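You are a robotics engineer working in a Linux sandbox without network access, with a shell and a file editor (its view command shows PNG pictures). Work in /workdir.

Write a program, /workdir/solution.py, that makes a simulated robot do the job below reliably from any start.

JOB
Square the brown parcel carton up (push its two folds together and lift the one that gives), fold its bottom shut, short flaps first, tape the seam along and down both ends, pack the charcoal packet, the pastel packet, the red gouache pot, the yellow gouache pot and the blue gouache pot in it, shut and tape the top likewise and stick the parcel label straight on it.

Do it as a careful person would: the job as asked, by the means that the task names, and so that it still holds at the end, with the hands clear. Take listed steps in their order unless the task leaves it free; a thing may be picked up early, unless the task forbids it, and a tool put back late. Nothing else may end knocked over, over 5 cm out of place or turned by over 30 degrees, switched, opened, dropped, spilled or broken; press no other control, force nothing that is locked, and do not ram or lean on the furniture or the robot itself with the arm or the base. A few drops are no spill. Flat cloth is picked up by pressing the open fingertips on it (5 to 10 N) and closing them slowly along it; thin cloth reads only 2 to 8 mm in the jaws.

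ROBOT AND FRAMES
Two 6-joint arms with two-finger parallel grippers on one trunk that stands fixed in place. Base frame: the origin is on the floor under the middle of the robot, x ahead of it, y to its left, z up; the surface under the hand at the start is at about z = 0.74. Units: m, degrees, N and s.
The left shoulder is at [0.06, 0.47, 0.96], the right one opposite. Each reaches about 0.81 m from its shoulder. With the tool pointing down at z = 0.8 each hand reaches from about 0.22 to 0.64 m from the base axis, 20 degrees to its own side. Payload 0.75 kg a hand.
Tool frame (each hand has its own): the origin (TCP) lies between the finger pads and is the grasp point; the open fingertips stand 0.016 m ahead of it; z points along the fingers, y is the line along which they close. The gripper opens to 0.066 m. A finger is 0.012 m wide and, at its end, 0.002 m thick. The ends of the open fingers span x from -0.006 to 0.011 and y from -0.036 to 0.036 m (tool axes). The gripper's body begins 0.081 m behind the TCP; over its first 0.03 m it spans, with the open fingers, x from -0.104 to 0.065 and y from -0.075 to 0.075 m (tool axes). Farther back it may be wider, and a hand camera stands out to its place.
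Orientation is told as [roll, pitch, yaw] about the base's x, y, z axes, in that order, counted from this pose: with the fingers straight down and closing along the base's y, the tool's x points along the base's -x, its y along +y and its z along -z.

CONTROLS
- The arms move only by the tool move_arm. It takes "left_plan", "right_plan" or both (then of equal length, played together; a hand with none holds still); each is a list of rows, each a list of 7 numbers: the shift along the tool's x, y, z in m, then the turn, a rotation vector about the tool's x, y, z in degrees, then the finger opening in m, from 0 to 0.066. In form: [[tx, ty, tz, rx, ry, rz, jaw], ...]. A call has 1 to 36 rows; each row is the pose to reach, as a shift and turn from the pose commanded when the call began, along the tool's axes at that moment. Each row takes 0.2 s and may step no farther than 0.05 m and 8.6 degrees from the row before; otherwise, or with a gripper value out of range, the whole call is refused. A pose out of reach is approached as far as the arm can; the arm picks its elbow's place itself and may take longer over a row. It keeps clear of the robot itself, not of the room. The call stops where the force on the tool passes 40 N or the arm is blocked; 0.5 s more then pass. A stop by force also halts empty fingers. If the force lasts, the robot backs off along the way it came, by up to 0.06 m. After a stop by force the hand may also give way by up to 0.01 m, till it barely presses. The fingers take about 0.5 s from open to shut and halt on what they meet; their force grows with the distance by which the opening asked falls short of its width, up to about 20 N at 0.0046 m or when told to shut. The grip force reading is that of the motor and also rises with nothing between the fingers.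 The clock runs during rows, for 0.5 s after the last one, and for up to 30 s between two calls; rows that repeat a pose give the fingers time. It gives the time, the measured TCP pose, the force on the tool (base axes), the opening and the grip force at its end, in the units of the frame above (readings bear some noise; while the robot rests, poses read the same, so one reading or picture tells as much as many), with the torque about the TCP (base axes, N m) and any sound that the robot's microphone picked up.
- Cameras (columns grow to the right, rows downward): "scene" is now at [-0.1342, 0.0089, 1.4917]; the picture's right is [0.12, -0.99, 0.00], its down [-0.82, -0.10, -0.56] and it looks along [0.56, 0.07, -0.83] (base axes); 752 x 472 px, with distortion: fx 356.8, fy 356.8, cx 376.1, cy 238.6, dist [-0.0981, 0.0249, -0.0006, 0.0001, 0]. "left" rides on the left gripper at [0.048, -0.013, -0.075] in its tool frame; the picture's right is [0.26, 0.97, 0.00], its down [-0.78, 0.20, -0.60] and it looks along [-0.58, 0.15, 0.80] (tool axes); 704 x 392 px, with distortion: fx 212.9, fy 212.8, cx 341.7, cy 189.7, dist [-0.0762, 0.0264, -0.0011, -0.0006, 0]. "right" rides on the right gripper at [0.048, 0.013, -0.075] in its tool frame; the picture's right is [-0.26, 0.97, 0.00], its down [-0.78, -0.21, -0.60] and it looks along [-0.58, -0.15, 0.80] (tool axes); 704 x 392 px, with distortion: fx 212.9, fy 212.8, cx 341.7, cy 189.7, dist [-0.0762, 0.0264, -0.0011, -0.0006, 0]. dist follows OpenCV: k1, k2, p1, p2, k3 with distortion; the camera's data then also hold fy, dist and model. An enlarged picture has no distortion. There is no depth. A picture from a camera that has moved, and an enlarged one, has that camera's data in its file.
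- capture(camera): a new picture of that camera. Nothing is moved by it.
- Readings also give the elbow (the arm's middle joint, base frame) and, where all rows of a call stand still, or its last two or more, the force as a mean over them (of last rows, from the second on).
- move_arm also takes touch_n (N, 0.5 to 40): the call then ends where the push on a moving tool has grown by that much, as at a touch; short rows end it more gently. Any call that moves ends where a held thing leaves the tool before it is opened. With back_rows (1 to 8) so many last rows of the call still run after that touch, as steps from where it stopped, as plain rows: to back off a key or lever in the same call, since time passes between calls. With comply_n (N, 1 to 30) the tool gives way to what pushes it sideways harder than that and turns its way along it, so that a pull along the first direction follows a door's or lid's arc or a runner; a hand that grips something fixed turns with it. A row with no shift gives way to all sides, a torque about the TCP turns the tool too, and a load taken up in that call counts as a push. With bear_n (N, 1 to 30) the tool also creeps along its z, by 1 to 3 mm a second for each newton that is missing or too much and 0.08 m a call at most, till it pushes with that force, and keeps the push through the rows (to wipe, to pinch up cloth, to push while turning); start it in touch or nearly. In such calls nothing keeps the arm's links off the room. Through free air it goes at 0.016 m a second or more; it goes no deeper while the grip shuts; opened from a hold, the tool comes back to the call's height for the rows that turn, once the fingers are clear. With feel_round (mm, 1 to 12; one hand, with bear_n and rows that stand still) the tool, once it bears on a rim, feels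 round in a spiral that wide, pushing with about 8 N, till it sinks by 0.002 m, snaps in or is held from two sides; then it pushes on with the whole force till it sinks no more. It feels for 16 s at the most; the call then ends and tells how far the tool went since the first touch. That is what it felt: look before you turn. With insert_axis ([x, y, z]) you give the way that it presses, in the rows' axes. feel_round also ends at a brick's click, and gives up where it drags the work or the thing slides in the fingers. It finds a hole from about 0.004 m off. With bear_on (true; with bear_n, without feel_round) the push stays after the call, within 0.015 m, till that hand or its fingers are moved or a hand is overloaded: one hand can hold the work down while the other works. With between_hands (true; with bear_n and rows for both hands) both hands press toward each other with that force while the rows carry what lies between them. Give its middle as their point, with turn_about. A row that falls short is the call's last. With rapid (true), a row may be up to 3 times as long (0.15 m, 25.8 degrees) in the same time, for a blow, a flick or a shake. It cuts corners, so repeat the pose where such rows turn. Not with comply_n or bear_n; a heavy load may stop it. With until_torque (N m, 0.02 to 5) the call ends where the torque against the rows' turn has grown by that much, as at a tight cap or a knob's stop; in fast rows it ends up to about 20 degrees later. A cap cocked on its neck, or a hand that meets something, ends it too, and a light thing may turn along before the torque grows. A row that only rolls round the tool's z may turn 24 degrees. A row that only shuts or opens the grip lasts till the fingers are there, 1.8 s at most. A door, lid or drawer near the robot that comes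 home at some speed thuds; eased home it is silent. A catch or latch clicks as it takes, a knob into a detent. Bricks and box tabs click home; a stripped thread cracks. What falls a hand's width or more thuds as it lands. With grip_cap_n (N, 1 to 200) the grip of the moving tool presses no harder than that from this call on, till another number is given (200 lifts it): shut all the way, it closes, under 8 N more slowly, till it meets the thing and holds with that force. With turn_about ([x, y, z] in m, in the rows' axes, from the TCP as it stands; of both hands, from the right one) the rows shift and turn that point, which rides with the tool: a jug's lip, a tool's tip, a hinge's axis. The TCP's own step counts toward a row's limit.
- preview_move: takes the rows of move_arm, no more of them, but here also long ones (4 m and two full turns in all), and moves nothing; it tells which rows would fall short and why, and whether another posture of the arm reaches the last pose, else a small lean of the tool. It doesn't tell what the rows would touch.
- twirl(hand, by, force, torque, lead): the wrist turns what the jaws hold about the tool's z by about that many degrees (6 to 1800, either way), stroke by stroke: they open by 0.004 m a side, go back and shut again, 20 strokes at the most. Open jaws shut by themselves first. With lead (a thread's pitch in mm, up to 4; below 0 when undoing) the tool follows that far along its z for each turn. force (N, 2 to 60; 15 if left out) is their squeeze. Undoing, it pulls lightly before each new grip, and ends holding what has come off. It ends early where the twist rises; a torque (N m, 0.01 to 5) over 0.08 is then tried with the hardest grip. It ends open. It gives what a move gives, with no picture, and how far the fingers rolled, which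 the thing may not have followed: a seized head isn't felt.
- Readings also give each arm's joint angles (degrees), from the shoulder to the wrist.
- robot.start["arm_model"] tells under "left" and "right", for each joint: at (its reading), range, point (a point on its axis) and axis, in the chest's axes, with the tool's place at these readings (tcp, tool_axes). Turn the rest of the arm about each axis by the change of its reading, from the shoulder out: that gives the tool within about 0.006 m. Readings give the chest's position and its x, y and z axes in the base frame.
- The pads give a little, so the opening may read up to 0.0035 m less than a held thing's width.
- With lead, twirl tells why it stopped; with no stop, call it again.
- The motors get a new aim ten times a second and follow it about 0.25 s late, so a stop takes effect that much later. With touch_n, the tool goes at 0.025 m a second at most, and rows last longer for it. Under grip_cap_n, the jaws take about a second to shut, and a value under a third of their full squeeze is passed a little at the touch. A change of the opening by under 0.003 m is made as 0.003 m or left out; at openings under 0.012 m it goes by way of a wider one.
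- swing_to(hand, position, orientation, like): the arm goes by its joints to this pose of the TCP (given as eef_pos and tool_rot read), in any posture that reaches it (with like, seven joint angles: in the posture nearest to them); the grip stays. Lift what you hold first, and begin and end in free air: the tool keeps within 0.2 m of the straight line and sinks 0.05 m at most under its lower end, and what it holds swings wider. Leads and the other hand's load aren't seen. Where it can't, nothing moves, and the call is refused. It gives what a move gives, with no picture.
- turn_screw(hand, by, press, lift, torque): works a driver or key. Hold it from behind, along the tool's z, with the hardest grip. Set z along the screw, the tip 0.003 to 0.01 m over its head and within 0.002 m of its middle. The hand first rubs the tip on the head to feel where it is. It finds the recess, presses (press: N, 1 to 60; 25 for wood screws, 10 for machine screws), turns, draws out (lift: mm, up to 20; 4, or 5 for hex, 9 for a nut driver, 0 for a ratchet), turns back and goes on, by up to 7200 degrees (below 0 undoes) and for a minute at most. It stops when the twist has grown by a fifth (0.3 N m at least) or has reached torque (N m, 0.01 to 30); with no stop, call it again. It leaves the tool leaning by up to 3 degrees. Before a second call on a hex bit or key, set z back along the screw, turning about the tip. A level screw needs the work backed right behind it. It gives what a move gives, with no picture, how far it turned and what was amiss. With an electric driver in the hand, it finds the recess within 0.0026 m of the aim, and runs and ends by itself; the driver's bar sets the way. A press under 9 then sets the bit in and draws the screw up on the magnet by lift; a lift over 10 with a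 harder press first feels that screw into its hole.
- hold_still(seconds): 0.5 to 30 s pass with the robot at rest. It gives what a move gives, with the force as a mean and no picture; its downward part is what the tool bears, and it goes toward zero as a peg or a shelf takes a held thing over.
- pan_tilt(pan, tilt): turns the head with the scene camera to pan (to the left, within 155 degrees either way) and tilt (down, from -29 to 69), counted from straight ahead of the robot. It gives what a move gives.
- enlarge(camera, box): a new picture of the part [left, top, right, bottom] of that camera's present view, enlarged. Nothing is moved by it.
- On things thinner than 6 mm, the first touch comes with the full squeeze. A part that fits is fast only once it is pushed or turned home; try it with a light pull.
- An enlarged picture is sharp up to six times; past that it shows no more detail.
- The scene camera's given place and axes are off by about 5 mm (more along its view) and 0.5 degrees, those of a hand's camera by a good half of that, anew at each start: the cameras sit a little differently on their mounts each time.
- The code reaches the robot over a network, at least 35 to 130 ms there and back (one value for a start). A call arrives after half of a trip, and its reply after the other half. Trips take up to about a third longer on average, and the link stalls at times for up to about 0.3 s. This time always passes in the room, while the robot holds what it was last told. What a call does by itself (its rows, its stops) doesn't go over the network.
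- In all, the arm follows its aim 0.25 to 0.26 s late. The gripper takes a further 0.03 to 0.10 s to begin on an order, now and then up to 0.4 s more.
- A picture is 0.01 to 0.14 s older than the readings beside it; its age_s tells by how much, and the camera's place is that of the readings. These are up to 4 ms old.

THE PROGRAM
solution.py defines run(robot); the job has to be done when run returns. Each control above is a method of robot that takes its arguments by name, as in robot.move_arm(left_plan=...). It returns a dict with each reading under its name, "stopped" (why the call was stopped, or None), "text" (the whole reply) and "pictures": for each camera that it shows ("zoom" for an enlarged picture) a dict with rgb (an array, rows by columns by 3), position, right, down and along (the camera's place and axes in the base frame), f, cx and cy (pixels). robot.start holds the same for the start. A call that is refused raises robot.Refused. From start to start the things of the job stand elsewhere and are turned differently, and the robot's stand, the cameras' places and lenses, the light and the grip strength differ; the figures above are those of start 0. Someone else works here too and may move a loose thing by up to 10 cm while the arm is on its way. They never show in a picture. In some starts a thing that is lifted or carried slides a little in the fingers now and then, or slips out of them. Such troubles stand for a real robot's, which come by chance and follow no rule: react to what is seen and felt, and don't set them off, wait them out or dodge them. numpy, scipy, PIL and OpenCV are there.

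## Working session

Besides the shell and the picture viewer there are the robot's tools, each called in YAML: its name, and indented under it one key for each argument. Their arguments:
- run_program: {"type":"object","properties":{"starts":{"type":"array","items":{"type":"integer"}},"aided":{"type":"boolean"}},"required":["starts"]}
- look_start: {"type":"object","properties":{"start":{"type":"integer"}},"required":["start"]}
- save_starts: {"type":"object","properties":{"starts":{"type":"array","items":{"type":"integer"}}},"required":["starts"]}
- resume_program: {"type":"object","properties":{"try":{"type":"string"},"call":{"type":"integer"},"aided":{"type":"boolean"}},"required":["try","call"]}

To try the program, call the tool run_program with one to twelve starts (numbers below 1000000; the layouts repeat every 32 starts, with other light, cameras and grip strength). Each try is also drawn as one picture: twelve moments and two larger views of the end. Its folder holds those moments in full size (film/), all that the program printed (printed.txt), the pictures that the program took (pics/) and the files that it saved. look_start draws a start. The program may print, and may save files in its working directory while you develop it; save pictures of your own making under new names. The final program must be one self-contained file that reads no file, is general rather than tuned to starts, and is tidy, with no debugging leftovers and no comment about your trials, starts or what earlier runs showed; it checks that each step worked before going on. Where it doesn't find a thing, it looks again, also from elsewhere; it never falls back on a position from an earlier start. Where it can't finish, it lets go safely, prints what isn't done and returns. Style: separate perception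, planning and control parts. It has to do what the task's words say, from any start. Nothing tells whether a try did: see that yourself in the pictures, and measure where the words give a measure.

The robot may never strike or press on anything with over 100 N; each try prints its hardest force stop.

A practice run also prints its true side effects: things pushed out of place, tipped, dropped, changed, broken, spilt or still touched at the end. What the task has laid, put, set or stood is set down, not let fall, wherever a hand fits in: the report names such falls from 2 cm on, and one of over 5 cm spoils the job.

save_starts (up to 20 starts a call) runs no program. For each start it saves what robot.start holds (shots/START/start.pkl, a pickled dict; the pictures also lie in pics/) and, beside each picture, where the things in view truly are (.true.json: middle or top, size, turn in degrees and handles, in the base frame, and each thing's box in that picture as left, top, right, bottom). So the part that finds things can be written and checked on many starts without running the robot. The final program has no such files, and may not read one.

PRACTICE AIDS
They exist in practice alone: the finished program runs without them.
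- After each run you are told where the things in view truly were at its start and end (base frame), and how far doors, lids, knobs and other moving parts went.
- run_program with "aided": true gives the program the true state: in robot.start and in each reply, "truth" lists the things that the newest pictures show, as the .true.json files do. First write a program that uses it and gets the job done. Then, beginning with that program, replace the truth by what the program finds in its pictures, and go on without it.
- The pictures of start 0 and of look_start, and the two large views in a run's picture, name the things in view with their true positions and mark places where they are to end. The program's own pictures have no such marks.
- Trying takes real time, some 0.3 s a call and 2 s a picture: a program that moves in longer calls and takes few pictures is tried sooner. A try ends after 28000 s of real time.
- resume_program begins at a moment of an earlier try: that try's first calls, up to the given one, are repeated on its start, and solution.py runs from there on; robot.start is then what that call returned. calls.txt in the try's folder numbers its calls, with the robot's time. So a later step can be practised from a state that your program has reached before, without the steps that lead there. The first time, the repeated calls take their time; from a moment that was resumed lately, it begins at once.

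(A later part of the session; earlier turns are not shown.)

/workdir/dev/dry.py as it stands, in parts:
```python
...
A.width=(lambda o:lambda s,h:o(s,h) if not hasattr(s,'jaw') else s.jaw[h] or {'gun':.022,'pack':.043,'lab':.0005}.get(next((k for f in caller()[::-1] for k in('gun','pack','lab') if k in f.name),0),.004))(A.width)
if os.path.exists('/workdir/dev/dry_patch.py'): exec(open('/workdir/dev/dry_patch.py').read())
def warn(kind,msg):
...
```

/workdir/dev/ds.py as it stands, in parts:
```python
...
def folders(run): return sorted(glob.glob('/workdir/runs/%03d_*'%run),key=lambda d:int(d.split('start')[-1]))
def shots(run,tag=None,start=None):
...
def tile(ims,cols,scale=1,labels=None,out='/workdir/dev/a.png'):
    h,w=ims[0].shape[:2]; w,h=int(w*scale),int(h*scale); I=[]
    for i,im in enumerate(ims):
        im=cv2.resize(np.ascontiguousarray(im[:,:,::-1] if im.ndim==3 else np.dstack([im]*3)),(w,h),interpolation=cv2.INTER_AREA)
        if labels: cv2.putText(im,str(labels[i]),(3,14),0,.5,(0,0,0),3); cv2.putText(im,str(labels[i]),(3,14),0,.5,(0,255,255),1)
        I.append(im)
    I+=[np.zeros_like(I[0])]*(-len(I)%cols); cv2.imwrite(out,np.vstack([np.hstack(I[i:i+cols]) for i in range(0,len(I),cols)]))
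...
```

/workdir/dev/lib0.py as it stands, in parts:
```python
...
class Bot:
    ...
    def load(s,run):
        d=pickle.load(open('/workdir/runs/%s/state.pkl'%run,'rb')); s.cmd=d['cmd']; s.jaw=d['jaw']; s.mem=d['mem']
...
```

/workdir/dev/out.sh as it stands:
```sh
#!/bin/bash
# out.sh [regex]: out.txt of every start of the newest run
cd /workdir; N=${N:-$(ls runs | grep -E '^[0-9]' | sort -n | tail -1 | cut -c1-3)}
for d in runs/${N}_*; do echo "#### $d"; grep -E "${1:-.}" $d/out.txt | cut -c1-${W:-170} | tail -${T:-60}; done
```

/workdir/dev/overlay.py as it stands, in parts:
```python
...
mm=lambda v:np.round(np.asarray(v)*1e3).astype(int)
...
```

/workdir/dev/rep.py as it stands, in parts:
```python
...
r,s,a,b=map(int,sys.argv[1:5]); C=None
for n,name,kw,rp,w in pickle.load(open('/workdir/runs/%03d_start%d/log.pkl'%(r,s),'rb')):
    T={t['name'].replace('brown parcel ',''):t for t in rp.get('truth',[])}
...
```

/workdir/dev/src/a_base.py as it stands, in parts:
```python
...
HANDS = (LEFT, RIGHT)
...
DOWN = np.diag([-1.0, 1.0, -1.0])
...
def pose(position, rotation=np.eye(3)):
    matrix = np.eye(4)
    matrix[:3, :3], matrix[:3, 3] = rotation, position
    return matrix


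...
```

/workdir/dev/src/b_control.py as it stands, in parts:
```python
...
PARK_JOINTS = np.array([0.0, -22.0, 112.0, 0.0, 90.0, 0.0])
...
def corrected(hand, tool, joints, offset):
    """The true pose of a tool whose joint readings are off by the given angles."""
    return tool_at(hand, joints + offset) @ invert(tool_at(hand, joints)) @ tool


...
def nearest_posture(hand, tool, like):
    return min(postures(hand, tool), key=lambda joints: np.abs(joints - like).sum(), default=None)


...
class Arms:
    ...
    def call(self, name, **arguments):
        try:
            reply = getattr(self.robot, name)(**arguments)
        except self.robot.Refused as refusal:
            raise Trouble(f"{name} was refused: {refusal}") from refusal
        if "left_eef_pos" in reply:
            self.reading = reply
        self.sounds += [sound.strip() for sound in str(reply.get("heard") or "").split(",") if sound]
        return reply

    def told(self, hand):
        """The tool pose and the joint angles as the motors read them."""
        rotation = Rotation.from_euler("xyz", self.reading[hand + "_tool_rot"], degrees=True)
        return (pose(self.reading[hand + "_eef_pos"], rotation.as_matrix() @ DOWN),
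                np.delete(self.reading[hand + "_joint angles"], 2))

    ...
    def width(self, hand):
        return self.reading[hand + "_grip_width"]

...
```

run_program:
  starts: [0,1,2,6,7]
  aided: true

```text
start 0: the program ran to its end; ended at 1297 s after 581 calls; force stops 0; side effects: none; picture: runs/059_start0/film.png
truly, at the start (base frame, m): brown parcel carton middle [0.34, 0.088, 0.742], turned -90.0 degrees; charcoal packet middle [0.259, 0.335, 0.76], turned 120.0 degrees; brown parcel carton inside top [0.295, 0.088, 0.828], turned -90.0 degrees; pastel packet middle [0.333, 0.378, 0.759], turned 120.0 degrees; red gouache pot middle [0.453, 0.499, 0.774], turned 120.0 degrees; yellow gouache pot middle [0.498, 0.422, 0.774], turned 120.0 degrees; blue gouache pot middle [0.41, 0.423, 0.774], turned 120.0 degrees; parcel label middle [0.384, -0.462, 0.815], turned -90.0 degrees; brown parcel carton back wall middle [0.34, -0.082, 0.752], turned to 178.0 degrees (shut 90.0, open 0.0); brown parcel carton back top flap middle [0.434, -0.082, 0.752], turned to 0.0 degrees (shut 90.0, open 0.0); brown parcel carton left wall middle [0.34, 0.123, 0.749], turned to 2.0 degrees (shut 90.0, open 0.0); brown parcel carton back bottom flap middle [0.246, -0.082, 0.752], turned to 0.0 degrees (shut 90.0, open 0.0); brown parcel carton front top flap middle [0.434, 0.088, 0.742], turned to 0.0 degrees (shut 90.0, open 0.0); brown parcel carton left top flap middle [0.43, 0.123, 0.749], turned to 0.0 degrees (shut 90.0, open 0.0); brown parcel carton front bottom flap middle [0.246, 0.088, 0.742], turned to 0.0 degrees (shut 90.0, open 0.0); brown parcel carton left bottom flap middle [0.25, 0.123, 0.749], turned to 0.0 degrees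 (shut 90.0, open 0.0)
truly, at the end (base frame, m): brown parcel carton middle [0.426, -0.021, 0.792], turned -35.0 degrees; charcoal packet middle [0.326, -0.075, 0.761], turned -126.0 degrees; brown parcel carton inside top [0.376, -0.093, 0.749], turned -35.0 degrees; pastel packet middle [0.425, -0.125, 0.759], turned -127.0 degrees; red gouache pot middle [0.422, -0.046, 0.769], turned 162.0 degrees; yellow gouache pot middle [0.393, -0.076, 0.769], turned -174.0 degrees; blue gouache pot middle [0.369, -0.112, 0.771], turned 174.0 degrees; parcel label middle [0.384, -0.462, 0.815], turned -90.0 degrees; label feeder middle [0.41, -0.462, 0.777], turned -90.0 degrees; red tape gun middle [0.346, -0.298, 0.769], turned 2.0 degrees; parcel goods board middle [0.368, 0.398, 0.744], turned 120.0 degrees; brown parcel carton right top flap middle [0.442, -0.138, 0.841], turned to 90.0 degrees (shut 90.0, open 0.0); carton leaflet middle [0.71, -0.302, 0.873], turned -90.0 degrees; brown parcel carton back top flap middle [0.354, -0.129, 0.845], turned to 90.0 degrees (shut 90.0, open 0.0); brown parcel carton right wall middle [0.477, -0.163, 0.794], turned to 88.8 degrees (shut 90.0, open 0.0); brown parcel carton back wall middle [0.329, -0.165, 0.795], turned to 91.2 degrees (shut 90.0, open 0.0)
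truly, parts that move: brown parcel carton back wall turns from 90 (shut) to 0 (open) degrees: 178 at the start, 45 to 178 on the way, 91.2 at the end; brown parcel carton back top flap turns from 90 (shut) to 0 (open) degrees: 0 at the start, -70.7 to 90.3 on the way, 90 at the end; brown parcel carton left wall turns from 90 (shut) to 0 (open) degrees: 2 at the start, 2 to 135 on the way, 88.8 at the end; brown parcel carton back bottom flap turns from 90 (shut) to 0 (open) degrees: 0 at the start, 0 to 90.5 on the way, 89.6 at the end; brown parcel carton front top flap turns from 90 (shut) to 0 (open) degrees: 0 at the start, -51.7 to 90.3 on the way, 90.3 at the end; brown parcel carton left top flap turns from 90 (shut) to 0 (open) degrees: 0 at the start, -13.5 to 141.8 on the way, 90 at the end; brown parcel carton front bottom flap turns from 90 (shut) to 0 (open) degrees: 0 at the start, 0 to 90.4 on the way, 89.1 at the end; brown parcel carton left bottom flap turns from 90 (shut) to 0 (open) degrees: 0 at the start, -8.8 to 157.1 on the way, 89.7 at the end

start 1: the program ran to its end; ended at 1072 s after 478 calls; force stops 0; side effects: none; picture: runs/059_start1/film.png
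truly, at the start (base frame, m): brown parcel carton middle [0.402, 0.136, 0.742], turned -91.0 degrees; charcoal packet middle [0.321, 0.366, 0.76], turned 102.0 degrees; brown parcel carton inside top [0.358, 0.137, 0.828], turned -91.0 degrees; pastel packet middle [0.404, 0.384, 0.759], turned 102.0 degrees; red gouache pot middle [0.556, 0.462, 0.774], turned 102.0 degrees; yellow gouache pot middle [0.575, 0.374, 0.774], turned 102.0 degrees; blue gouache pot middle [0.492, 0.403, 0.774], turned 102.0 degrees; parcel label middle [0.46, -0.404, 0.815], turned -91.0 degrees; brown parcel carton back wall middle [0.4, -0.034, 0.752], turned to 178.0 degrees (shut 90.0, open 0.0); brown parcel carton back bottom flap middle [0.306, -0.032, 0.752], turned to 0.0 degrees (shut 90.0, open 0.0); brown parcel carton back top flap middle [0.493, -0.035, 0.752], turned to 0.0 degrees (shut 90.0, open 0.0); brown parcel carton front bottom flap middle [0.308, 0.138, 0.742], turned to 0.0 degrees (shut 90.0, open 0.0); brown parcel carton left bottom flap middle [0.313, 0.173, 0.749], turned to 0.0 degrees (shut 90.0, open 0.0); brown parcel carton left wall middle [0.403, 0.171, 0.749], turned to 2.0 degrees (shut 90.0, open 0.0); red tape gun middle [0.376, -0.222, 0.769], turned 3.0 degrees; brown parcel carton front top flap middle [0.496, 0.135, 0.742], turned to 0.0 degrees (shut 90.0, open 0.0)
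truly, at the end (base frame, m): brown parcel carton middle [0.44, -0.001, 0.792], turned -34.0 degrees; charcoal packet middle [0.345, -0.046, 0.759], turned -122.0 degrees; brown parcel carton inside top [0.391, -0.072, 0.748], turned -34.0 degrees; pastel packet middle [0.431, -0.105, 0.758], turned -125.0 degrees; red gouache pot middle [0.425, -0.028, 0.769], turned 158.0 degrees; yellow gouache pot middle [0.383, -0.089, 0.764], turned 149.0 degrees; blue gouache pot middle [0.371, -0.106, 0.81], turned 161.0 degrees; parcel label middle [0.46, -0.404, 0.815], turned -91.0 degrees; label feeder middle [0.486, -0.405, 0.777], turned -91.0 degrees; red tape gun middle [0.351, -0.284, 0.769], turned 6.0 degrees; parcel goods board middle [0.444, 0.392, 0.744], turned 102.0 degrees; brown parcel carton right top flap middle [0.455, -0.115, 0.839], turned to 90.0 degrees (shut 90.0, open 0.0)
truly, parts that move: brown parcel carton back wall turns from 90 (shut) to 0 (open) degrees: 178 at the start, 45 to 178 on the way, 89.1 at the end; brown parcel carton back bottom flap turns from 90 (shut) to 0 (open) degrees: 0 at the start, 0 to 90.4 on the way, 90 at the end; brown parcel carton back top flap turns from 90 (shut) to 0 (open) degrees: 0 at the start, -59.4 to 90.3 on the way, 89.7 at the end; brown parcel carton front bottom flap turns from 90 (shut) to 0 (open) degrees: 0 at the start, 0 to 90.4 on the way, 90 at the end; brown parcel carton left bottom flap turns from 90 (shut) to 0 (open) degrees: 0 at the start, -8.9 to 157.6 on the way, 89.7 at the end; brown parcel carton left wall turns from 90 (shut) to 0 (open) degrees: 2 at the start, 2 to 135 on the way, 90.9 at the end; brown parcel carton front top flap turns from 90 (shut) to 0 (open) degrees: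 0 at the start, -60.8 to 90.3 on the way, 90.3 at the end; brown parcel carton left top flap turns from 90 (shut) to 0 (open) degrees: 0 at the start, -10.3 to 141.4 on the way, 90 at the end

start 2: the program ran to its end; ended at 1055 s after 485 calls; force stops 1, the hardest at 40 N; side effects: none; picture: runs/059_start2/film.png
truly, at the start (base frame, m): charcoal packet middle [0.564, 0.374, 0.76], turned -87.0 degrees; brown parcel carton inside top [0.321, 0.118, 0.828], turned -93.0 degrees; pastel packet middle [0.479, 0.37, 0.759], turned -87.0 degrees; red gouache pot middle [0.317, 0.316, 0.774], turned -87.0 degrees; yellow gouache pot middle [0.312, 0.406, 0.774], turned -87.0 degrees; blue gouache pot middle [0.389, 0.365, 0.774], turned -87.0 degrees; parcel label middle [0.467, -0.474, 0.815], turned -85.0 degrees; brown parcel carton back wall middle [0.358, -0.054, 0.752], turned to 178.0 degrees (shut 90.0, open 0.0); brown parcel carton back bottom flap middle [0.264, -0.05, 0.752], turned to 0.0 degrees (shut 90.0, open 0.0); brown parcel carton back top flap middle [0.451, -0.059, 0.752], turned to 0.0 degrees (shut 90.0, open 0.0); brown parcel carton left wall middle [0.368, 0.15, 0.749], turned to 2.0 degrees (shut 90.0, open 0.0); brown parcel carton front bottom flap middle [0.272, 0.12, 0.742], turned to 0.0 degrees (shut 90.0, open 0.0); brown parcel carton front top flap middle [0.46, 0.111, 0.742], turned to 0.0 degrees (shut 90.0, open 0.0); brown parcel carton left bottom flap middle [0.278, 0.155, 0.749], turned to 0.0 degrees (shut 90.0, open 0.0); brown parcel carton left top flap middle [0.457, 0.146, 0.749], turned to 0.0 degrees (shut 90.0, open 0.0); red tape gun middle [0.405, -0.262, 0.769], turned -9.0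 degrees
truly, at the end (base frame, m): brown parcel carton middle [0.3, -0.15, 0.876], turned -38.0 degrees; charcoal packet middle [0.564, 0.374, 0.76], turned -87.0 degrees; brown parcel carton inside top [0.353, -0.082, 0.921], turned -38.0 degrees; pastel packet middle [0.479, 0.37, 0.759], turned -87.0 degrees; red gouache pot middle [0.317, 0.316, 0.774], turned -87.0 degrees; yellow gouache pot middle [0.312, 0.406, 0.774], turned -87.0 degrees; blue gouache pot middle [0.389, 0.365, 0.774], turned -87.0 degrees; parcel label middle [0.467, -0.474, 0.815], turned -85.0 degrees; label feeder middle [0.493, -0.472, 0.777], turned -85.0 degrees; brown parcel carton right bottom flap middle [0.413, -0.129, 0.92], turned to 94.7 degrees (shut 90.0, open 0.0); brown parcel carton front bottom flap middle [0.321, -0.123, 0.953], turned to 53.5 degrees (shut 90.0, open 0.0); parcel goods board middle [0.439, 0.368, 0.744], turned -87.0 degrees; red tape gun middle [0.328, -0.293, 0.769], turned 1.0 degrees; brown parcel carton right wall middle [0.448, -0.155, 0.876], turned to 91.2 degrees (shut 90.0, open 0.0); small canvas middle [0.68, 0.72, 0.869], turned -3.0 degrees; carton leaflet middle [0.732, -0.359, 0.873], turned -102.0 degrees
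truly, parts that move: brown parcel carton back wall turns from 90 (shut) to 0 (open) degrees: 178 at the start, 45 to 178 on the way, 88.8 at the end; brown parcel carton back bottom flap turns from 90 (shut) to 0 (open) degrees: 0 at the start, 0 to 90.4 on the way, 53.5 at the end; brown parcel carton back top flap turns from 90 (shut) to 0 (open) degrees: 0 at the start, -1.5 to 2 on the way, -0.7 at the end; brown parcel carton left wall turns from 90 (shut) to 0 (open) degrees: 2 at the start, 2 to 135 on the way, 91.2 at the end; brown parcel carton front bottom flap turns from 90 (shut) to 0 (open) degrees: 0 at the start, 0 to 90.4 on the way, 53.5 at the end; brown parcel carton front top flap turns from 90 (shut) to 0 (open) degrees: 0 at the start, -1.3 to 3.1 on the way, 2.6 at the end; brown parcel carton left bottom flap turns from 90 (shut) to 0 (open) degrees: 0 at the start, -9 to 157.1 on the way, 94.8 at the end; brown parcel carton left top flap turns from 90 (shut) to 0 (open) degrees: 0 at the start, 0 to 0 on the way, -0 at the end

start 6: the program ran to its end; ended at 1582 s after 824 calls; force stops 0; side effects: none; picture: runs/059_start6/film.png
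truly, at the start (base frame, m): brown parcel carton middle [0.37, 0.084, 0.742], turned -67.0 degrees; charcoal packet middle [0.494, 0.353, 0.76], turned -87.0 degrees; brown parcel carton inside top [0.329, 0.067, 0.828], turned -67.0 degrees; pastel packet middle [0.409, 0.348, 0.759], turned -87.0 degrees; red gouache pot middle [0.246, 0.295, 0.774], turned -87.0 degrees; yellow gouache pot middle [0.242, 0.385, 0.774], turned -87.0 degrees; blue gouache pot middle [0.319, 0.344, 0.774], turned -87.0 degrees; parcel label middle [0.413, -0.478, 0.815], turned -77.0 degrees; brown parcel carton back bottom flap middle [0.351, -0.109, 0.752], turned to 0.0 degrees (shut 90.0, open 0.0); brown parcel carton front bottom flap middle [0.284, 0.047, 0.742], turned to 0.0 degrees (shut 90.0, open 0.0); brown parcel carton back wall middle [0.437, -0.072, 0.752], turned to 178.0 degrees (shut 90.0, open 0.0); brown parcel carton left bottom flap middle [0.273, 0.081, 0.749], turned to 0.0 degrees (shut 90.0, open 0.0); brown parcel carton left wall middle [0.356, 0.117, 0.749], turned to 2.0 degrees (shut 90.0, open 0.0); brown parcel carton back top flap middle [0.523, -0.035, 0.752], turned to 0.0 degrees (shut 90.0, open 0.0); brown parcel carton front top flap middle [0.456, 0.121, 0.742], turned to 0.0 degrees (shut 90.0, open 0.0); brown parcel carton left top flap middle [0.439, 0.152, 0.749], turned to 0.0 degrees (shut 90.0, open 0.0)
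truly, at the end (base frame, m): brown parcel carton middle [0.438, 0.054, 0.793], turned -18.0 degrees; charcoal packet middle [0.354, -0.013, 0.759], turned 69.0 degrees; brown parcel carton inside top [0.41, -0.028, 0.748], turned -18.0 degrees; pastel packet middle [0.459, -0.049, 0.758], turned 67.0 degrees; red gouache pot middle [0.427, 0.002, 0.77], turned -30.0 degrees; yellow gouache pot middle [0.4, -0.045, 0.764], turned -13.0 degrees; blue gouache pot middle [0.392, -0.081, 0.808], turned -4.0 degrees; parcel label middle [0.413, -0.478, 0.815], turned -77.0 degrees; parcel goods board middle [0.369, 0.346, 0.744], turned -87.0 degrees; label feeder middle [0.438, -0.472, 0.777], turned -77.0 degrees; brown parcel carton back top flap middle [0.373, -0.121, 0.884], turned to -17.1 degrees (shut 90.0, open 0.0); red tape gun middle [0.413, -0.3, 0.769], turned -4.0 degrees; small canvas middle [0.63, 0.72, 0.869], turned -3.0 degrees
truly, parts that move: brown parcel carton back bottom flap turns from 90 (shut) to 0 (open) degrees: 0 at the start, -0.1 to 90.4 on the way, 90 at the end; brown parcel carton front bottom flap turns from 90 (shut) to 0 (open) degrees: 0 at the start, 0 to 90.4 on the way, 89.8 at the end; brown parcel carton back wall turns from 90 (shut) to 0 (open) degrees: 178 at the start, 45 to 178 on the way, 88.1 at the end; brown parcel carton left bottom flap turns from 90 (shut) to 0 (open) degrees: 0 at the start, -8.7 to 157.1 on the way, 89.7 at the end; brown parcel carton left wall turns from 90 (shut) to 0 (open) degrees: 2 at the start, 2 to 135 on the way, 91.9 at the end; brown parcel carton back top flap turns from 90 (shut) to 0 (open) degrees: 0 at the start, -56.4 to 3.8 on the way, -17.1 at the end; brown parcel carton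 front top flap turns from 90 (shut) to 0 (open) degrees: 0 at the start, -57.5 to 2.7 on the way, -17.8 at the end; brown parcel carton left top flap turns from 90 (shut) to 0 (open) degrees: 0 at the start, -9.1 to 137.1 on the way, 82.6 at the end

start 7: the program ran to its end; ended at 1461 s after 719 calls; force stops 0; side effects: none; picture: runs/059_start7/film.png
truly, at the start (base frame, m): brown parcel carton middle [0.345, 0.148, 0.742], turned -95.0 degrees; charcoal packet middle [0.31, 0.381, 0.76], turned 104.0 degrees; brown parcel carton inside top [0.301, 0.152, 0.828], turned -95.0 degrees; pastel packet middle [0.392, 0.401, 0.759], turned 104.0 degrees; red gouache pot middle [0.542, 0.484, 0.774], turned 104.0 degrees; yellow gouache pot middle [0.563, 0.397, 0.774], turned 104.0 degrees; blue gouache pot middle [0.48, 0.423, 0.774], turned 104.0 degrees; parcel label middle [0.448, -0.425, 0.815], turned -88.0 degrees; brown parcel carton back bottom flap middle [0.236, -0.013, 0.752], turned to 0.0 degrees (shut 90.0, open 0.0); brown parcel carton back wall middle [0.33, -0.022, 0.752], turned to 178.0 degrees (shut 90.0, open 0.0); brown parcel carton front bottom flap middle [0.252, 0.156, 0.742], turned to 0.0 degrees (shut 90.0, open 0.0); brown parcel carton left bottom flap middle [0.259, 0.191, 0.749], turned to 0.0 degrees (shut 90.0, open 0.0); brown parcel carton left wall middle [0.348, 0.182, 0.749], turned to 2.0 degrees (shut 90.0, open 0.0); brown parcel carton back top flap middle [0.423, -0.03, 0.752], turned to 0.0 degrees (shut 90.0, open 0.0); brown parcel carton front top flap middle [0.439, 0.139, 0.742], turned to 0.0 degrees (shut 90.0, open 0.0); brown parcel carton left top flap middle [0.438, 0.174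, 0.749], turned to 0.0 degrees (shut 90.0, open 0.0)
truly, at the end (base frame, m): brown parcel carton middle [0.423, 0.001, 0.792], turned -34.0 degrees; charcoal packet middle [0.329, -0.045, 0.76], turned -121.0 degrees; brown parcel carton inside top [0.374, -0.071, 0.749], turned -34.0 degrees; pastel packet middle [0.424, -0.102, 0.759], turned -125.0 degrees; red gouache pot middle [0.407, -0.03, 0.769], turned 161.0 degrees; yellow gouache pot middle [0.379, -0.068, 0.77], turned 161.0 degrees; blue gouache pot middle [0.353, -0.108, 0.77], turned 159.0 degrees; parcel label middle [0.448, -0.425, 0.815], turned -88.0 degrees; label feeder middle [0.474, -0.424, 0.777], turned -88.0 degrees; red tape gun middle [0.357, -0.293, 0.769], turned 3.0 degrees; parcel goods board middle [0.431, 0.411, 0.744], turned 104.0 degrees; brown parcel carton right top flap middle [0.441, -0.116, 0.84], turned to 90.0 degrees (shut 90.0, open 0.0); brown parcel carton back top flap middle [0.353, -0.109, 0.845], turned to 90.0 degrees (shut 90.0, open 0.0)
truly, parts that move: brown parcel carton back bottom flap turns from 90 (shut) to 0 (open) degrees: 0 at the start, 0 to 90.5 on the way, 89.3 at the end; brown parcel carton back wall turns from 90 (shut) to 0 (open) degrees: 178 at the start, 45 to 178 on the way, 91.2 at the end; brown parcel carton front bottom flap turns from 90 (shut) to 0 (open) degrees: 0 at the start, 0 to 90.4 on the way, 89.3 at the end; brown parcel carton left bottom flap turns from 90 (shut) to 0 (open) degrees: 0 at the start, -8.2 to 157.1 on the way, 89.7 at the end; brown parcel carton left wall turns from 90 (shut) to 0 (open) degrees: 2 at the start, 2 to 135 on the way, 88.7 at the end; brown parcel carton back top flap turns from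 90 (shut) to 0 (open) degrees: 0 at the start, -51.5 to 90.3 on the way, 90 at the end; brown parcel carton front top flap turns from 90 (shut) to 0 (open) degrees: 0 at the start, -70 to 90.3 on the way, 90.3 at the end; brown parcel carton left top flap turns from 90 (shut) to 0 (open) degrees: 0 at the start, -8.1 to 141.6 on the way, 90 at the end
```

```bash
cd /workdir; T=30 dev/out.sh '==|!!|ERROR|<|STOP|heard|todo'
```

```text
#### runs/059_start0
== s1 @42 t=77.2
== s2 @54 t=98.9
  [87] heard thud
  !! TROUBLE 93 the carton does not stay open
  !! TROUBLE 121 the carton does not stay open
== s3 @144 t=356.4
== s4 @160 t=410.8
todo [1, 3]
todo []
== s5 @311 t=696.2
== s6 @340 t=768.4
== s7 @356 t=825.6
== s8 @366 t=859.1
== s9 @383 t=895.5
== s10 @403 t=935.2
== s11 @424 t=975.4
== s12 @443 t=1013.3
== s13 @461 t=1051.5
todo []
== s14 @581 t=1297.1
#### runs/059_start1
== s1 @42 t=77.2
== s2 @54 t=100.6
== s3 @97 t=204.3
== s4 @113 t=259.5
todo []
== s5 @217 t=489.2
== s6 @247 t=562.2
== s7 @263 t=617.9
== s8 @273 t=651.2
== s9 @291 t=689.4
== s10 @309 t=726.3
== s11 @328 t=762.2
== s12 @347 t=798.8
  [362] STOP stopped in row 2 (left hand): the held thing left the tool; the comman
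  !! TROUBLE 362 something has slipped out of the jaws
== s13 @368 t=835.7
todo []
== s14 @478 t=1072.1
#### runs/059_start2
== s1 @42 t=81.1
== s2 @54 t=105.7
  !! TROUBLE 98 the carton does not stay open
== s3 @131 t=307.6
== s4 @147 t=365.1
  [193] STOP stopped in row 13 (right hand): the force on the tool passed its limit
todo [1, 2, 3]
todo [1, 2, 3]
todo [1, 2, 3]
todo [1, 2, 3]
  !! TROUBLE 246 the tape does not take
  !! TROUBLE 295 the long flaps do not shut
todo [1, 2, 3]
todo [1, 2, 3]
todo [1, 2, 3]
todo [1, 2, 3]
  !! TROUBLE 373 the tape does not take
todo [1, 2, 3]
todo [1, 2, 3]
todo [1, 2, 3]
todo [1, 2, 3]
  !! TROUBLE 474 the tape does not take
tape:1945 < seal:1762 < attempt:1484 < attempt:1489 < main:2083 < dev_run:2059 
ERROR Trouble('the tape does not take')
#### runs/059_start6
== s1 @42 t=78.1
== s2 @54 t=100.8
== s3 @101 t=209.9
== s4 @117 t=264.4
todo [0, 3]
todo [0, 3]
todo [3]
todo [3]
  !! TROUBLE 366 the tape does not take
todo [0, 3]
todo [3]
todo [3]
todo []
== s5 @594 t=1037.0
== s6 @623 t=1105.2
== s7 @639 t=1160.7
== s8 @649 t=1194.0
== s9 @669 t=1234.7
== s10 @688 t=1272.9
  !! TROUBLE 699 the red gouache pot is not in the jaws
== s11 @725 t=1338.3
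== s12 @745 t=1376.8
== s13 @763 t=1412.8
  !! TROUBLE 800 the long flaps do not shut
  !! TROUBLE 807 the right hand has no posture for [ 0.52 -0.14  0.9 ]
  !! TROUBLE 814 the right hand has no posture for [ 0.52 -0.14  0.9 ]
  !! TROUBLE 821 the right hand has no posture for [ 0.52 -0.14  0.9 ]
travel:489 < reach:1507 < go_to_carton:1531 < carry_by_walls:1709 < bring_carton:1736 < seal:1758 < attempt:1484 
ERROR Trouble('the right hand has no posture for [ 0.52 -0.14  0.9 ]')
#### runs/059_start7
== s1 @42 t=77.4
== s2 @54 t=99.7
== s3 @95 t=203.1
== s4 @111 t=258.9
todo [1]
todo [1, 3]
todo [1, 3]
todo [1, 3]
  !! TROUBLE 296 the tape does not take
todo []
== s5 @402 t=798.2
== s6 @431 t=866.3
== s7 @447 t=923.0
== s8 @457 t=956.0
== s9 @474 t=992.8
== s10 @493 t=1031.5
== s11 @514 t=1070.1
== s12 @532 t=1106.7
== s13 @549 t=1142.5
todo [3]
todo [3]
todo []
== s14 @719 t=1461.2
```

```bash
cd /workdir
T=40 W=130 dev/out.sh 'pot found|pot.* in box|grip l|set l|in box' | grep -v '^$' | awk '/####/{print;n=0;next} /pot found/{n=1} n{print}' | sed 's/gouache pot//g; s/true.*\(\[.*\]\) y/true \1 y/' | grep -v "told.* 1[89][0-9]\]\|told.* 20[0-9]\]xx" | cut -c1-110
```

```text
#### runs/059_start0
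red  found [451 503 748] y0 true [453 500 774] y120.0 t0
[414] grip l p[452 493 785] e[  1 -11  -5] w42
[422] set l p[425  36 784] e[ 1 -9  5] w42
    in box [12 53  6] y -61 t 2 | told [ 9 53  2] box [375  55] -100
    in box [11 53  3] y -61 t 0 | told [-58  -7 204] box [374  56] -100
yellow  found [496 425 748] y0 true [498 422 774] y120.0 t0
[434] grip l p[494 422 781] e[-2 -3 -9] w42
[441] set l p[381  51 784] e[ 2 -4  3] w41
    in box [ 6  9 10] y -57 t 31 | told [4 3 2] box [374  56] -100
    in box [ 3 12 10] y -55 t 25 | told [-67  -7 202] box [374  56] -100
blue  found [408 426 748] y0 true [411 423 774] y120.0 t0
[452] grip l p[403 421 778] e[ -6  -5 -12] w39
[459] set l p[330  56 784] e[ 1 -7  3] w39
    in box [  9 -34  14] y -62 t 27 | told [  7 -48   2] box [374  56] -100
    in box [  8 -19   9] y -60 t 2 | told [-68  -7 203] box [374  56] -100
#### runs/059_start1
red  found [556 464 748] y0 true [556 462 774] y102.0 t0
[320] grip l p[556 459 788] e[ 0 -5 -2] w41
[326] set l p[423  41 785] e[ 0 -4  2] w41
    in box [ 4 53  4] y -79 t 3 | told [ 4 51  3] box [373  53] -98
    in box [ 4 52  4] y -78 t 0 | told [-63  -5 200] box [374  56] -98
yellow  found [575 375 748] y0 true [575 374 774] y102.0 t0
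[338] grip l p[572 374 779] e[ -3  -1 -11] w41
[345] set l p[375  55 783] e[ 0 -5  2] w40
    in box [-1  3 11] y -80 t 44 | told [6 1 1] box [374  56] -98
blue  found [492 403 748] y0 true [493 403 774] y102.0 t0
[356] grip l p[490 402 780] e[ -3  -2 -10] w40
#### runs/059_start2
#### runs/059_start6
red  found [239 298 748] y0 true [246 295 774] y-87.0 t0
[699] grip l p[257 291 802] e[18 -7 12] w33
red  found [237 292 748] y0 true [245 289 774] y-91.0 t0
[712] grip l p[250 287 799] e[12 -6 20] w38
[723] set l p[418  34 784] e[ 2 -7 12] w43
    in box [10 36 10] y 85 t 28 | told [ 7 54 13] box [368  54] -99
    in box [ 4 32  3] y 80 t 0 | told [-61   1 203] box [368  54] -99
yellow  found [233 388 748] y0 true [242 385 774] y-87.0 t0
[735] grip l p[231 383 787] e[-2 -5 -3] w41
[743] set l p[362  62 777] e[-4 -1 -2] w40
    in box [ -3 -19   4] y -90 t 86 | told [ 1 -4 -5] box [368  54] -99
blue  found [311 348 748] y0 true [319 344 774] y-87.0 t0
[754] grip l p[309 344 787] e[-2 -5 -3] w41
[761] set l p[315  67 785] e[-1 -3  6] w38
    in box [  0 -56  43] y -76 t 26 | told [  3 -51   3] box [368  54] -99
    in box [ -1 -57  42] y -76 t 24 | told [-66   0 200] box [368  54] -99
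#### runs/059_start7
red  found [538 484 748] y0 true [542 484 774] y104.0 t0
[504] grip l p[538 483 788] e[-1  0 -2] w40
[512] set l p[416  43 782] e[1 1 3] w40
    in box [ 2 51  4] y -74 t 0 | told [-1 51  0] box [369  53] -99
    in box [ 2 51  3] y -74 t 0 | told [-60   0 201] box [369  53] -99
yellow  found [560 396 748] y0 true [563 397 774] y104.0 t0
[524] grip l p[558 395 789] e[-2 -1 -1] w40
[530] set l p[370  48 788] e[-1  0  5] w40
    in box [4 5 8] y -74 t 3 | told [ 1 -1  6] box [369  53] -99
    in box [5 8 7] y -74 t 8 | told [-61  -2 202] box [369  53] -99
blue  found [476 422 748] y0 true [480 423 774] y104.0 t0
[541] grip l p[475 421 788] e[-1 -1 -2] w40
[547] set l p[321  54 786] e[ 0 -1  3] w40
    in box [  5 -44   6] y -74 t 2 | told [  1 -50   4] box [368  53] -99
    in box [  6 -42  10] y -74 t 3 | told [-60   0 202] box [369  53] -99
```

```bash
cd /workdir; cat > dev/lh.py <<'E'
"""lh.py run start from to hand [names]: hand lag + truth per call"""
import sys,pickle,numpy as np
sys.path.insert(0,'/workdir/dev'); from ds import *
r,s,a,b=map(int,sys.argv[1:5]); h=sys.argv[5]; keys=sys.argv[6:]
d='/workdir/runs/%03d_start%d/'%(r,s); S=shots(r,None,s); 
prev=None; rows=pickle.load(open(d+'log.pkl','rb'))
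import re
o=[l for l in open(d+'out.txt') if l.startswith('cal')]
off=np.zeros(6)
if o: off=np.array([float(x) for x in re.findall(r'\[([^\]]*)\]',o[0])[2+(h=='right')].split()])
for i,(n,name,kw,rp,w) in enumerate(rows):
    if a<=n<=b and h+'_eef_pos' in rp and name!='enlarge':
        T={t['name'].replace('brown parcel ',''):t for t in rp.get('truth',[])}
        f=lambda t:'%s%s'%(mm(t.get('centre',t.get('top'))),' '.join('%s%s'%(k[0],round(t[k])) for k in('yaw','tilt','now') if k in t))
        M=corrected(h,pose(rp[h+'_eef_pos'],Rotation.from_euler('xyz',rp[h+'_tool_rot'],degrees=True).as_matrix()@DOWN),np.delete(rp[h+'_joint angles'],2),off)
        W=rows[min(i+1,len(rows)-1)][4][h]
        print(n,mm(M[:3,3]),'e',mm(M[:3,3]-W[:3,3]),'w%d'%(rp[h+'_grip_width']*1e3),' | '.join(f(T[k]) if k in T else '-' for k in keys),rp.get('heard') or '')
E
python3 dev/lh.py 59 0 428 443 left "yellow gouache pot" "red gouache pot"; python3 dev/lh.py 59 6 694 700 left "red gouache pot"; python3 - <<'E'
import sys; sys.path.insert(0,'/workdir/dev'); from ds import *
S=[s for s in shots(59,None,0) if 425<s['n']<446]; print([(s['n'],s['tag']) for s in S])
S6=[s for s in shots(59,None,6) if 690<s['n']<700]
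tile([S[-3]['pic']['rgb'],S[-2]['pic']['rgb'],S6[-1]['pic']['rgb'],S[0]['pic']['rgb']],2,.8)
E
```

```text
429 [ 377  537 1070] e [-23   8 -26] w65 [498 422 774]y120 t0 | [424  36 769]y109 t0 
430 [478 432 966] e [-19   6 -19] w65 [498 422 774]y120 t0 | [424  36 769]y109 t0 
432 [484 423 822] e [-12  -2 -18] w65 [498 422 774]y120 t0 | [424  36 769]y109 t0 
433 [494 422 782] e [-2 -4 -8] w65 [498 422 774]y120 t0 | [424  36 769]y109 t0 
434 [493 422 780] e [ -3  -3 -10] w41 [498 419 774]y120 t0 | [424  36 769]y109 t0 
435 [433 268 989] e [ -63 -157  199] w41 [437 265 982]y117 t1 | [424  36 769]y109 t0 
436 [384  44 829] e [  5 -11  11] w41 [388  41 822]y112 t2 | [424  36 769]y109 t0 
437 [379  52 788] e [ 0 -3 -1] w41 [380  49 781]y112 t35 | [433  36 769]y100 t0 
438 [378  52 785] e [-1 -3 -2] w41 [380  50 777]y112 t35 | [433  36 769]y100 t0 
439 [379  52 785] e [-1 -3  0] w41 [380  50 777]y112 t34 | [433  36 769]y100 t0 
440 [379  52 784] e [ 0 -3  1] w41 [381  49 777]y113 t33 | [433  36 769]y100 t0 
441 [381  51 784] e [ 1 -4  3] w41 [382  49 776]y113 t31 | [433  36 769]y100 t0 
442 [381  51 784] e [ 2 -4  3] w50 [385  51 776]y115 t25 | [433  35 769]y100 t0 
443 [382 123 983] e [-6  8 -2] w50 [385  51 776]y115 t25 | [433  35 769]y100 t0 
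694 [ 344  494 1046] e [-15   5 -24] w66 [246 295 774]y-87 t0 
695 [234 299 970] e [ -5   1 -15] w66 [246 295 774]y-87 t0 
697 [238 288 826] e [  0 -10 -14] w66 [246 295 774]y-87 t0 
698 [257 291 803] e [18 -7 13] w66 [246 295 774]y-87 t0 
699 [257 291 802] e [18 -7 12] w33 [245 289 774]y-91 t0 
700 [256 290 802] e [18 -8 12] w48 [245 289 774]y-91 t0 
[(426, 'carton'), (427, 'spot'), (428, 'spot'), (431, 'spot'), (445, 'carton')]
```

View /workdir/dev/a.png

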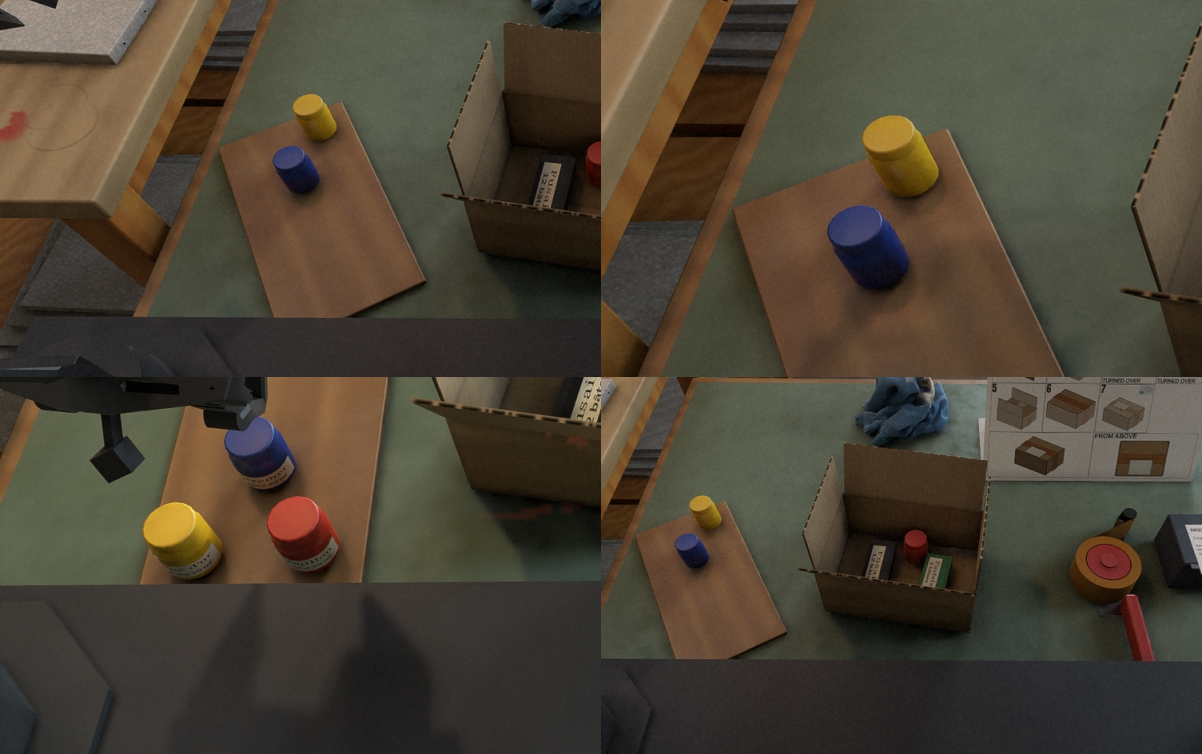

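```bash
cd /workdir; cat > dev/drift.py <<'E'
"""lag of each hand whenever it has just parked"""
import sys,pickle,re,numpy as np
sys.path.insert(0,'/workdir/dev'); from ds import *
r=int(sys.argv[1])
for d in folders(r):
  rows=pickle.load(open(d+'/log.pkl','rb')); o=[l for l in open(d+'/out.txt') if l.startswith('cal')]
  for h in HANDS:
    off=np.array([float(x) for x in re.findall(r'\[([^\]]*)\]',o[0])[2+(h=='right')].split()]) if o else np.zeros(6); out=[]; last=np.zeros(3)
    for i,(n,name,kw,rp,w) in enumerate(rows[:-1]):
        if h+'_eef_pos' not in rp or n<43: continue
        M=corrected(h,pose(rp[h+'_eef_pos'],Rotation.from_euler('xyz',rp[h+'_tool_rot'],degrees=True).as_matrix()@DOWN),np.delete(rp[h+'_joint angles'],2),off); W=rows[i+1][4][h]
        q=nearest_posture(h,W,np.delete(rp[h+'_joint angles'],2))
        if q is not None and abs(q[:3]-PARK_JOINTS[:3]).max()<3:
            e=M[:3,3]-W[:3,3]
            if np.linalg.norm(e-last)>.008: out.append('%d:%s'%(n,','.join(map(str,mm(e))))); last=e
    print(d[-6:],h,' '.join(out))
E
python3 dev/drift.py 59 | cut -c1-420; python3 - <<'E'
import pickle
rows=pickle.load(open('/workdir/runs/059_start0/log.pkl','rb')); print(rows[420][3].keys())
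E
```

```text
start0 left 147:-26,303,11 158:-2,0,1 311:-16,11,-17 323:-23,6,-23 327:-38,-163,125 338:-15,17,-16 343:15,304,-211 354:-15,5,-22 409:-25,7,-23 462:-17,4,-20 475:-17,55,-33 486:-18,7,-24
start0 right 149:-19,-294,94 159:-1,-1,1 345:17,-328,-171 355:1,1,1 379:-4,-6,1 477:-29,-31,-21 487:4,-3,2 578:-1,3,-5
start1 left 100:-23,306,18 111:0,-2,2 217:-10,9,-19 233:-37,-169,145 245:-9,13,-15 250:30,308,-207 261:-10,5,-21 333:-16,9,-27 365:0,1,6 381:2,48,-8 392:-2,-1,5
start1 right 102:22,-266,91 112:2,2,1 235:0,177,151 246:3,1,-1 252:14,-339,-162 262:2,2,-2 383:-24,-31,-25 393:6,0,-1
start2 left 134:-19,303,16 145:0,0,1 384:-1,7,6
start2 right 136:29,-263,92 146:3,3,2 254:-3,-1,9 312:-3,-6,16 381:-2,-3,6
start6 left 104:-20,301,11 115:1,-1,1 377:-13,7,-17 390:-13,1,-23 594:-12,6,-15 622:-12,14,-15 626:30,342,-178 637:-10,2,-20 702:-15,10,-14 726:-14,7,-1 777:-11,54,-10 788:-13,6,2
start6 right 106:29,-264,95 116:0,1,2 611:1,177,151 622:3,1,0 628:11,-266,-215 638:3,3,1 779:-25,-29,-23 789:5,1,2 813:-1,-1,7
start7 left 98:-11,305,25 109:1,-1,1 418:-26,-182,166 429:2,1,0 434:32,285,-192 445:1,0,2 563:-2,47,-14 574:0,1,2
start7 right 100:34,-241,74 110:2,2,4 436:25,-365,-105 446:-1,1,2 565:-26,-32,-22 575:1,1,1
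dict_keys(['stopped', 't', 'left_eef_pos', 'left_tool_rot', 'left_wrist_force', 'left_wrist_torque', 'left_grip_width', 'left_grip_force', 'left_joint angles', 'left_elbow', 'right_eef_pos', 'right_tool_rot', 'right_wrist_force', 'right_wrist_torque', 'right_grip_width', 'right_grip_force', 'right_joint angles', 'right_elbow', "left joints allow a turn about the tool's z of", 'chest position', 'chest axes', 'head pan, tilt', 'truth'])
```

```bash
cd /workdir; python3 dev/lh.py 59 1 140 218 left | awk '{k=$0; sub(/^[0-9]+ /,"",k); if(k!=p)print; p=k}' | head -40; python3 - <<'E'
import pickle
rows=pickle.load(open('/workdir/runs/059_start1/log.pkl','rb'))
for r in rows:
    if 208<=r[0]<=217: print(r[0],r[1],r[2],r[3].get('left_tool_rot'),r[3].get('left_eef_pos'),[k for k in r[3] if k not in rows[420][3]])
E
```

```text
140 [ 446   39 1075] e [0 1 2] w52  
141 [ 446   38 1076] e [0 0 3] w52  
143 [368 -22 963] e [ 7  0 16] w51  
144 [367 -23 948] e [ 6  0 15] w51  
145 [322 -38 948] e [11  1 17] w51  
146 [320 -40 948] e [ 9 -1 17] w52  
150 [319 -40 948] e [ 8 -1 17] w52  
156 [319 -41 948] e [ 8 -2 17] w52  
164 [319 -41 948] e [ 8 -2 17] w52  rip
165 [319 -41 948] e [ 8 -2 17] w52  
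166 [318 -41 948] e [ 7 -2 17] w52  
174 [318 -41 948] e [ 7 -2 17] w52  snap, rip
175 [318 -41 948] e [ 7 -2 17] w52  
176 [318 -41 948] e [ 7 -2 17] w52  rip
177 [318 -41 948] e [ 7 -3 17] w52  rip, rip
178 [318 -41 948] e [ 6 -3 17] w52  
179 [375 -20 947] e [ 2 -3 17] w52  
189 [375 -20 947] e [ 2 -3 17] w52  rip
192 [375 -20 947] e [ 2 -3 17] w52  
198 [375 -20 947] e [ 2 -3 17] w52  rip
199 [375 -20 947] e [ 2 -3 17] w52  
200 [375 -20 947] e [ 2 -3 17] w52  rip
201 [375 -20 947] e [ 2 -3 17] w52  
202 [375 -20 947] e [ 3 -3 17] w52  snap
203 [375 -20 947] e [ 3 -3 17] w52  
208 [377 -19 947] e [ 4 -2 17] w52  
211 [377 -19 947] e [ 4 -2 17] w51  
212 [377 -19 948] e [ 4 -2 17] w52  
214 [377 -20 948] e [ 4 -2 17] w52  
215 [378 -19 948] e [ 5 -2 17] w66  
216 [ 368   16 1026] e [-3  6 -3] w66  
217 [ 424  393 1117] e [-10   9 -19] w66  
208 move_arm {} [-2.7, -46.5, -80.2] [0.3846, -0.017, 0.9525] []
209 move_arm {} [-2.7, -46.5, -80.2] [0.3847, -0.0169, 0.9525] []
210 move_arm {'grip_cap_n': 12} [-2.7, -46.5, -80.2] [0.3847, -0.0169, 0.9525] ['left_mean force', 'right_mean force']
211 move_arm {} [-2.7, -46.5, -80.2] [0.3847, -0.017, 0.9525] []
212 move_arm {} [-2.7, -46.5, -80.2] [0.3846, -0.0172, 0.9526] ['left_mean force', 'right_mean force']
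213 move_arm {} [-2.7, -46.5, -80.2] [0.3845, -0.0172, 0.9526] []
214 move_arm {} [-2.7, -46.5, -80.2] [0.3845, -0.0173, 0.9526] []
215 move_arm {} [-3.3, -46.4, -79.1] [0.385, -0.017, 0.9529] ['left_mean force', 'left hand out of reach, approached as far as the arm can', 'right_mean force', "left joints allow a turn about the tool's z of"]
216 move_arm {} [-2.4, -47.3, -80.7] [0.3733, 0.0177, 1.0317] ["left joints allow a turn about the tool's z of"]
217 move_arm {} [4.5, -54.7, -39.2] [0.4257, 0.3955, 1.1218] ["left joints allow a turn about the tool's z of"]
```

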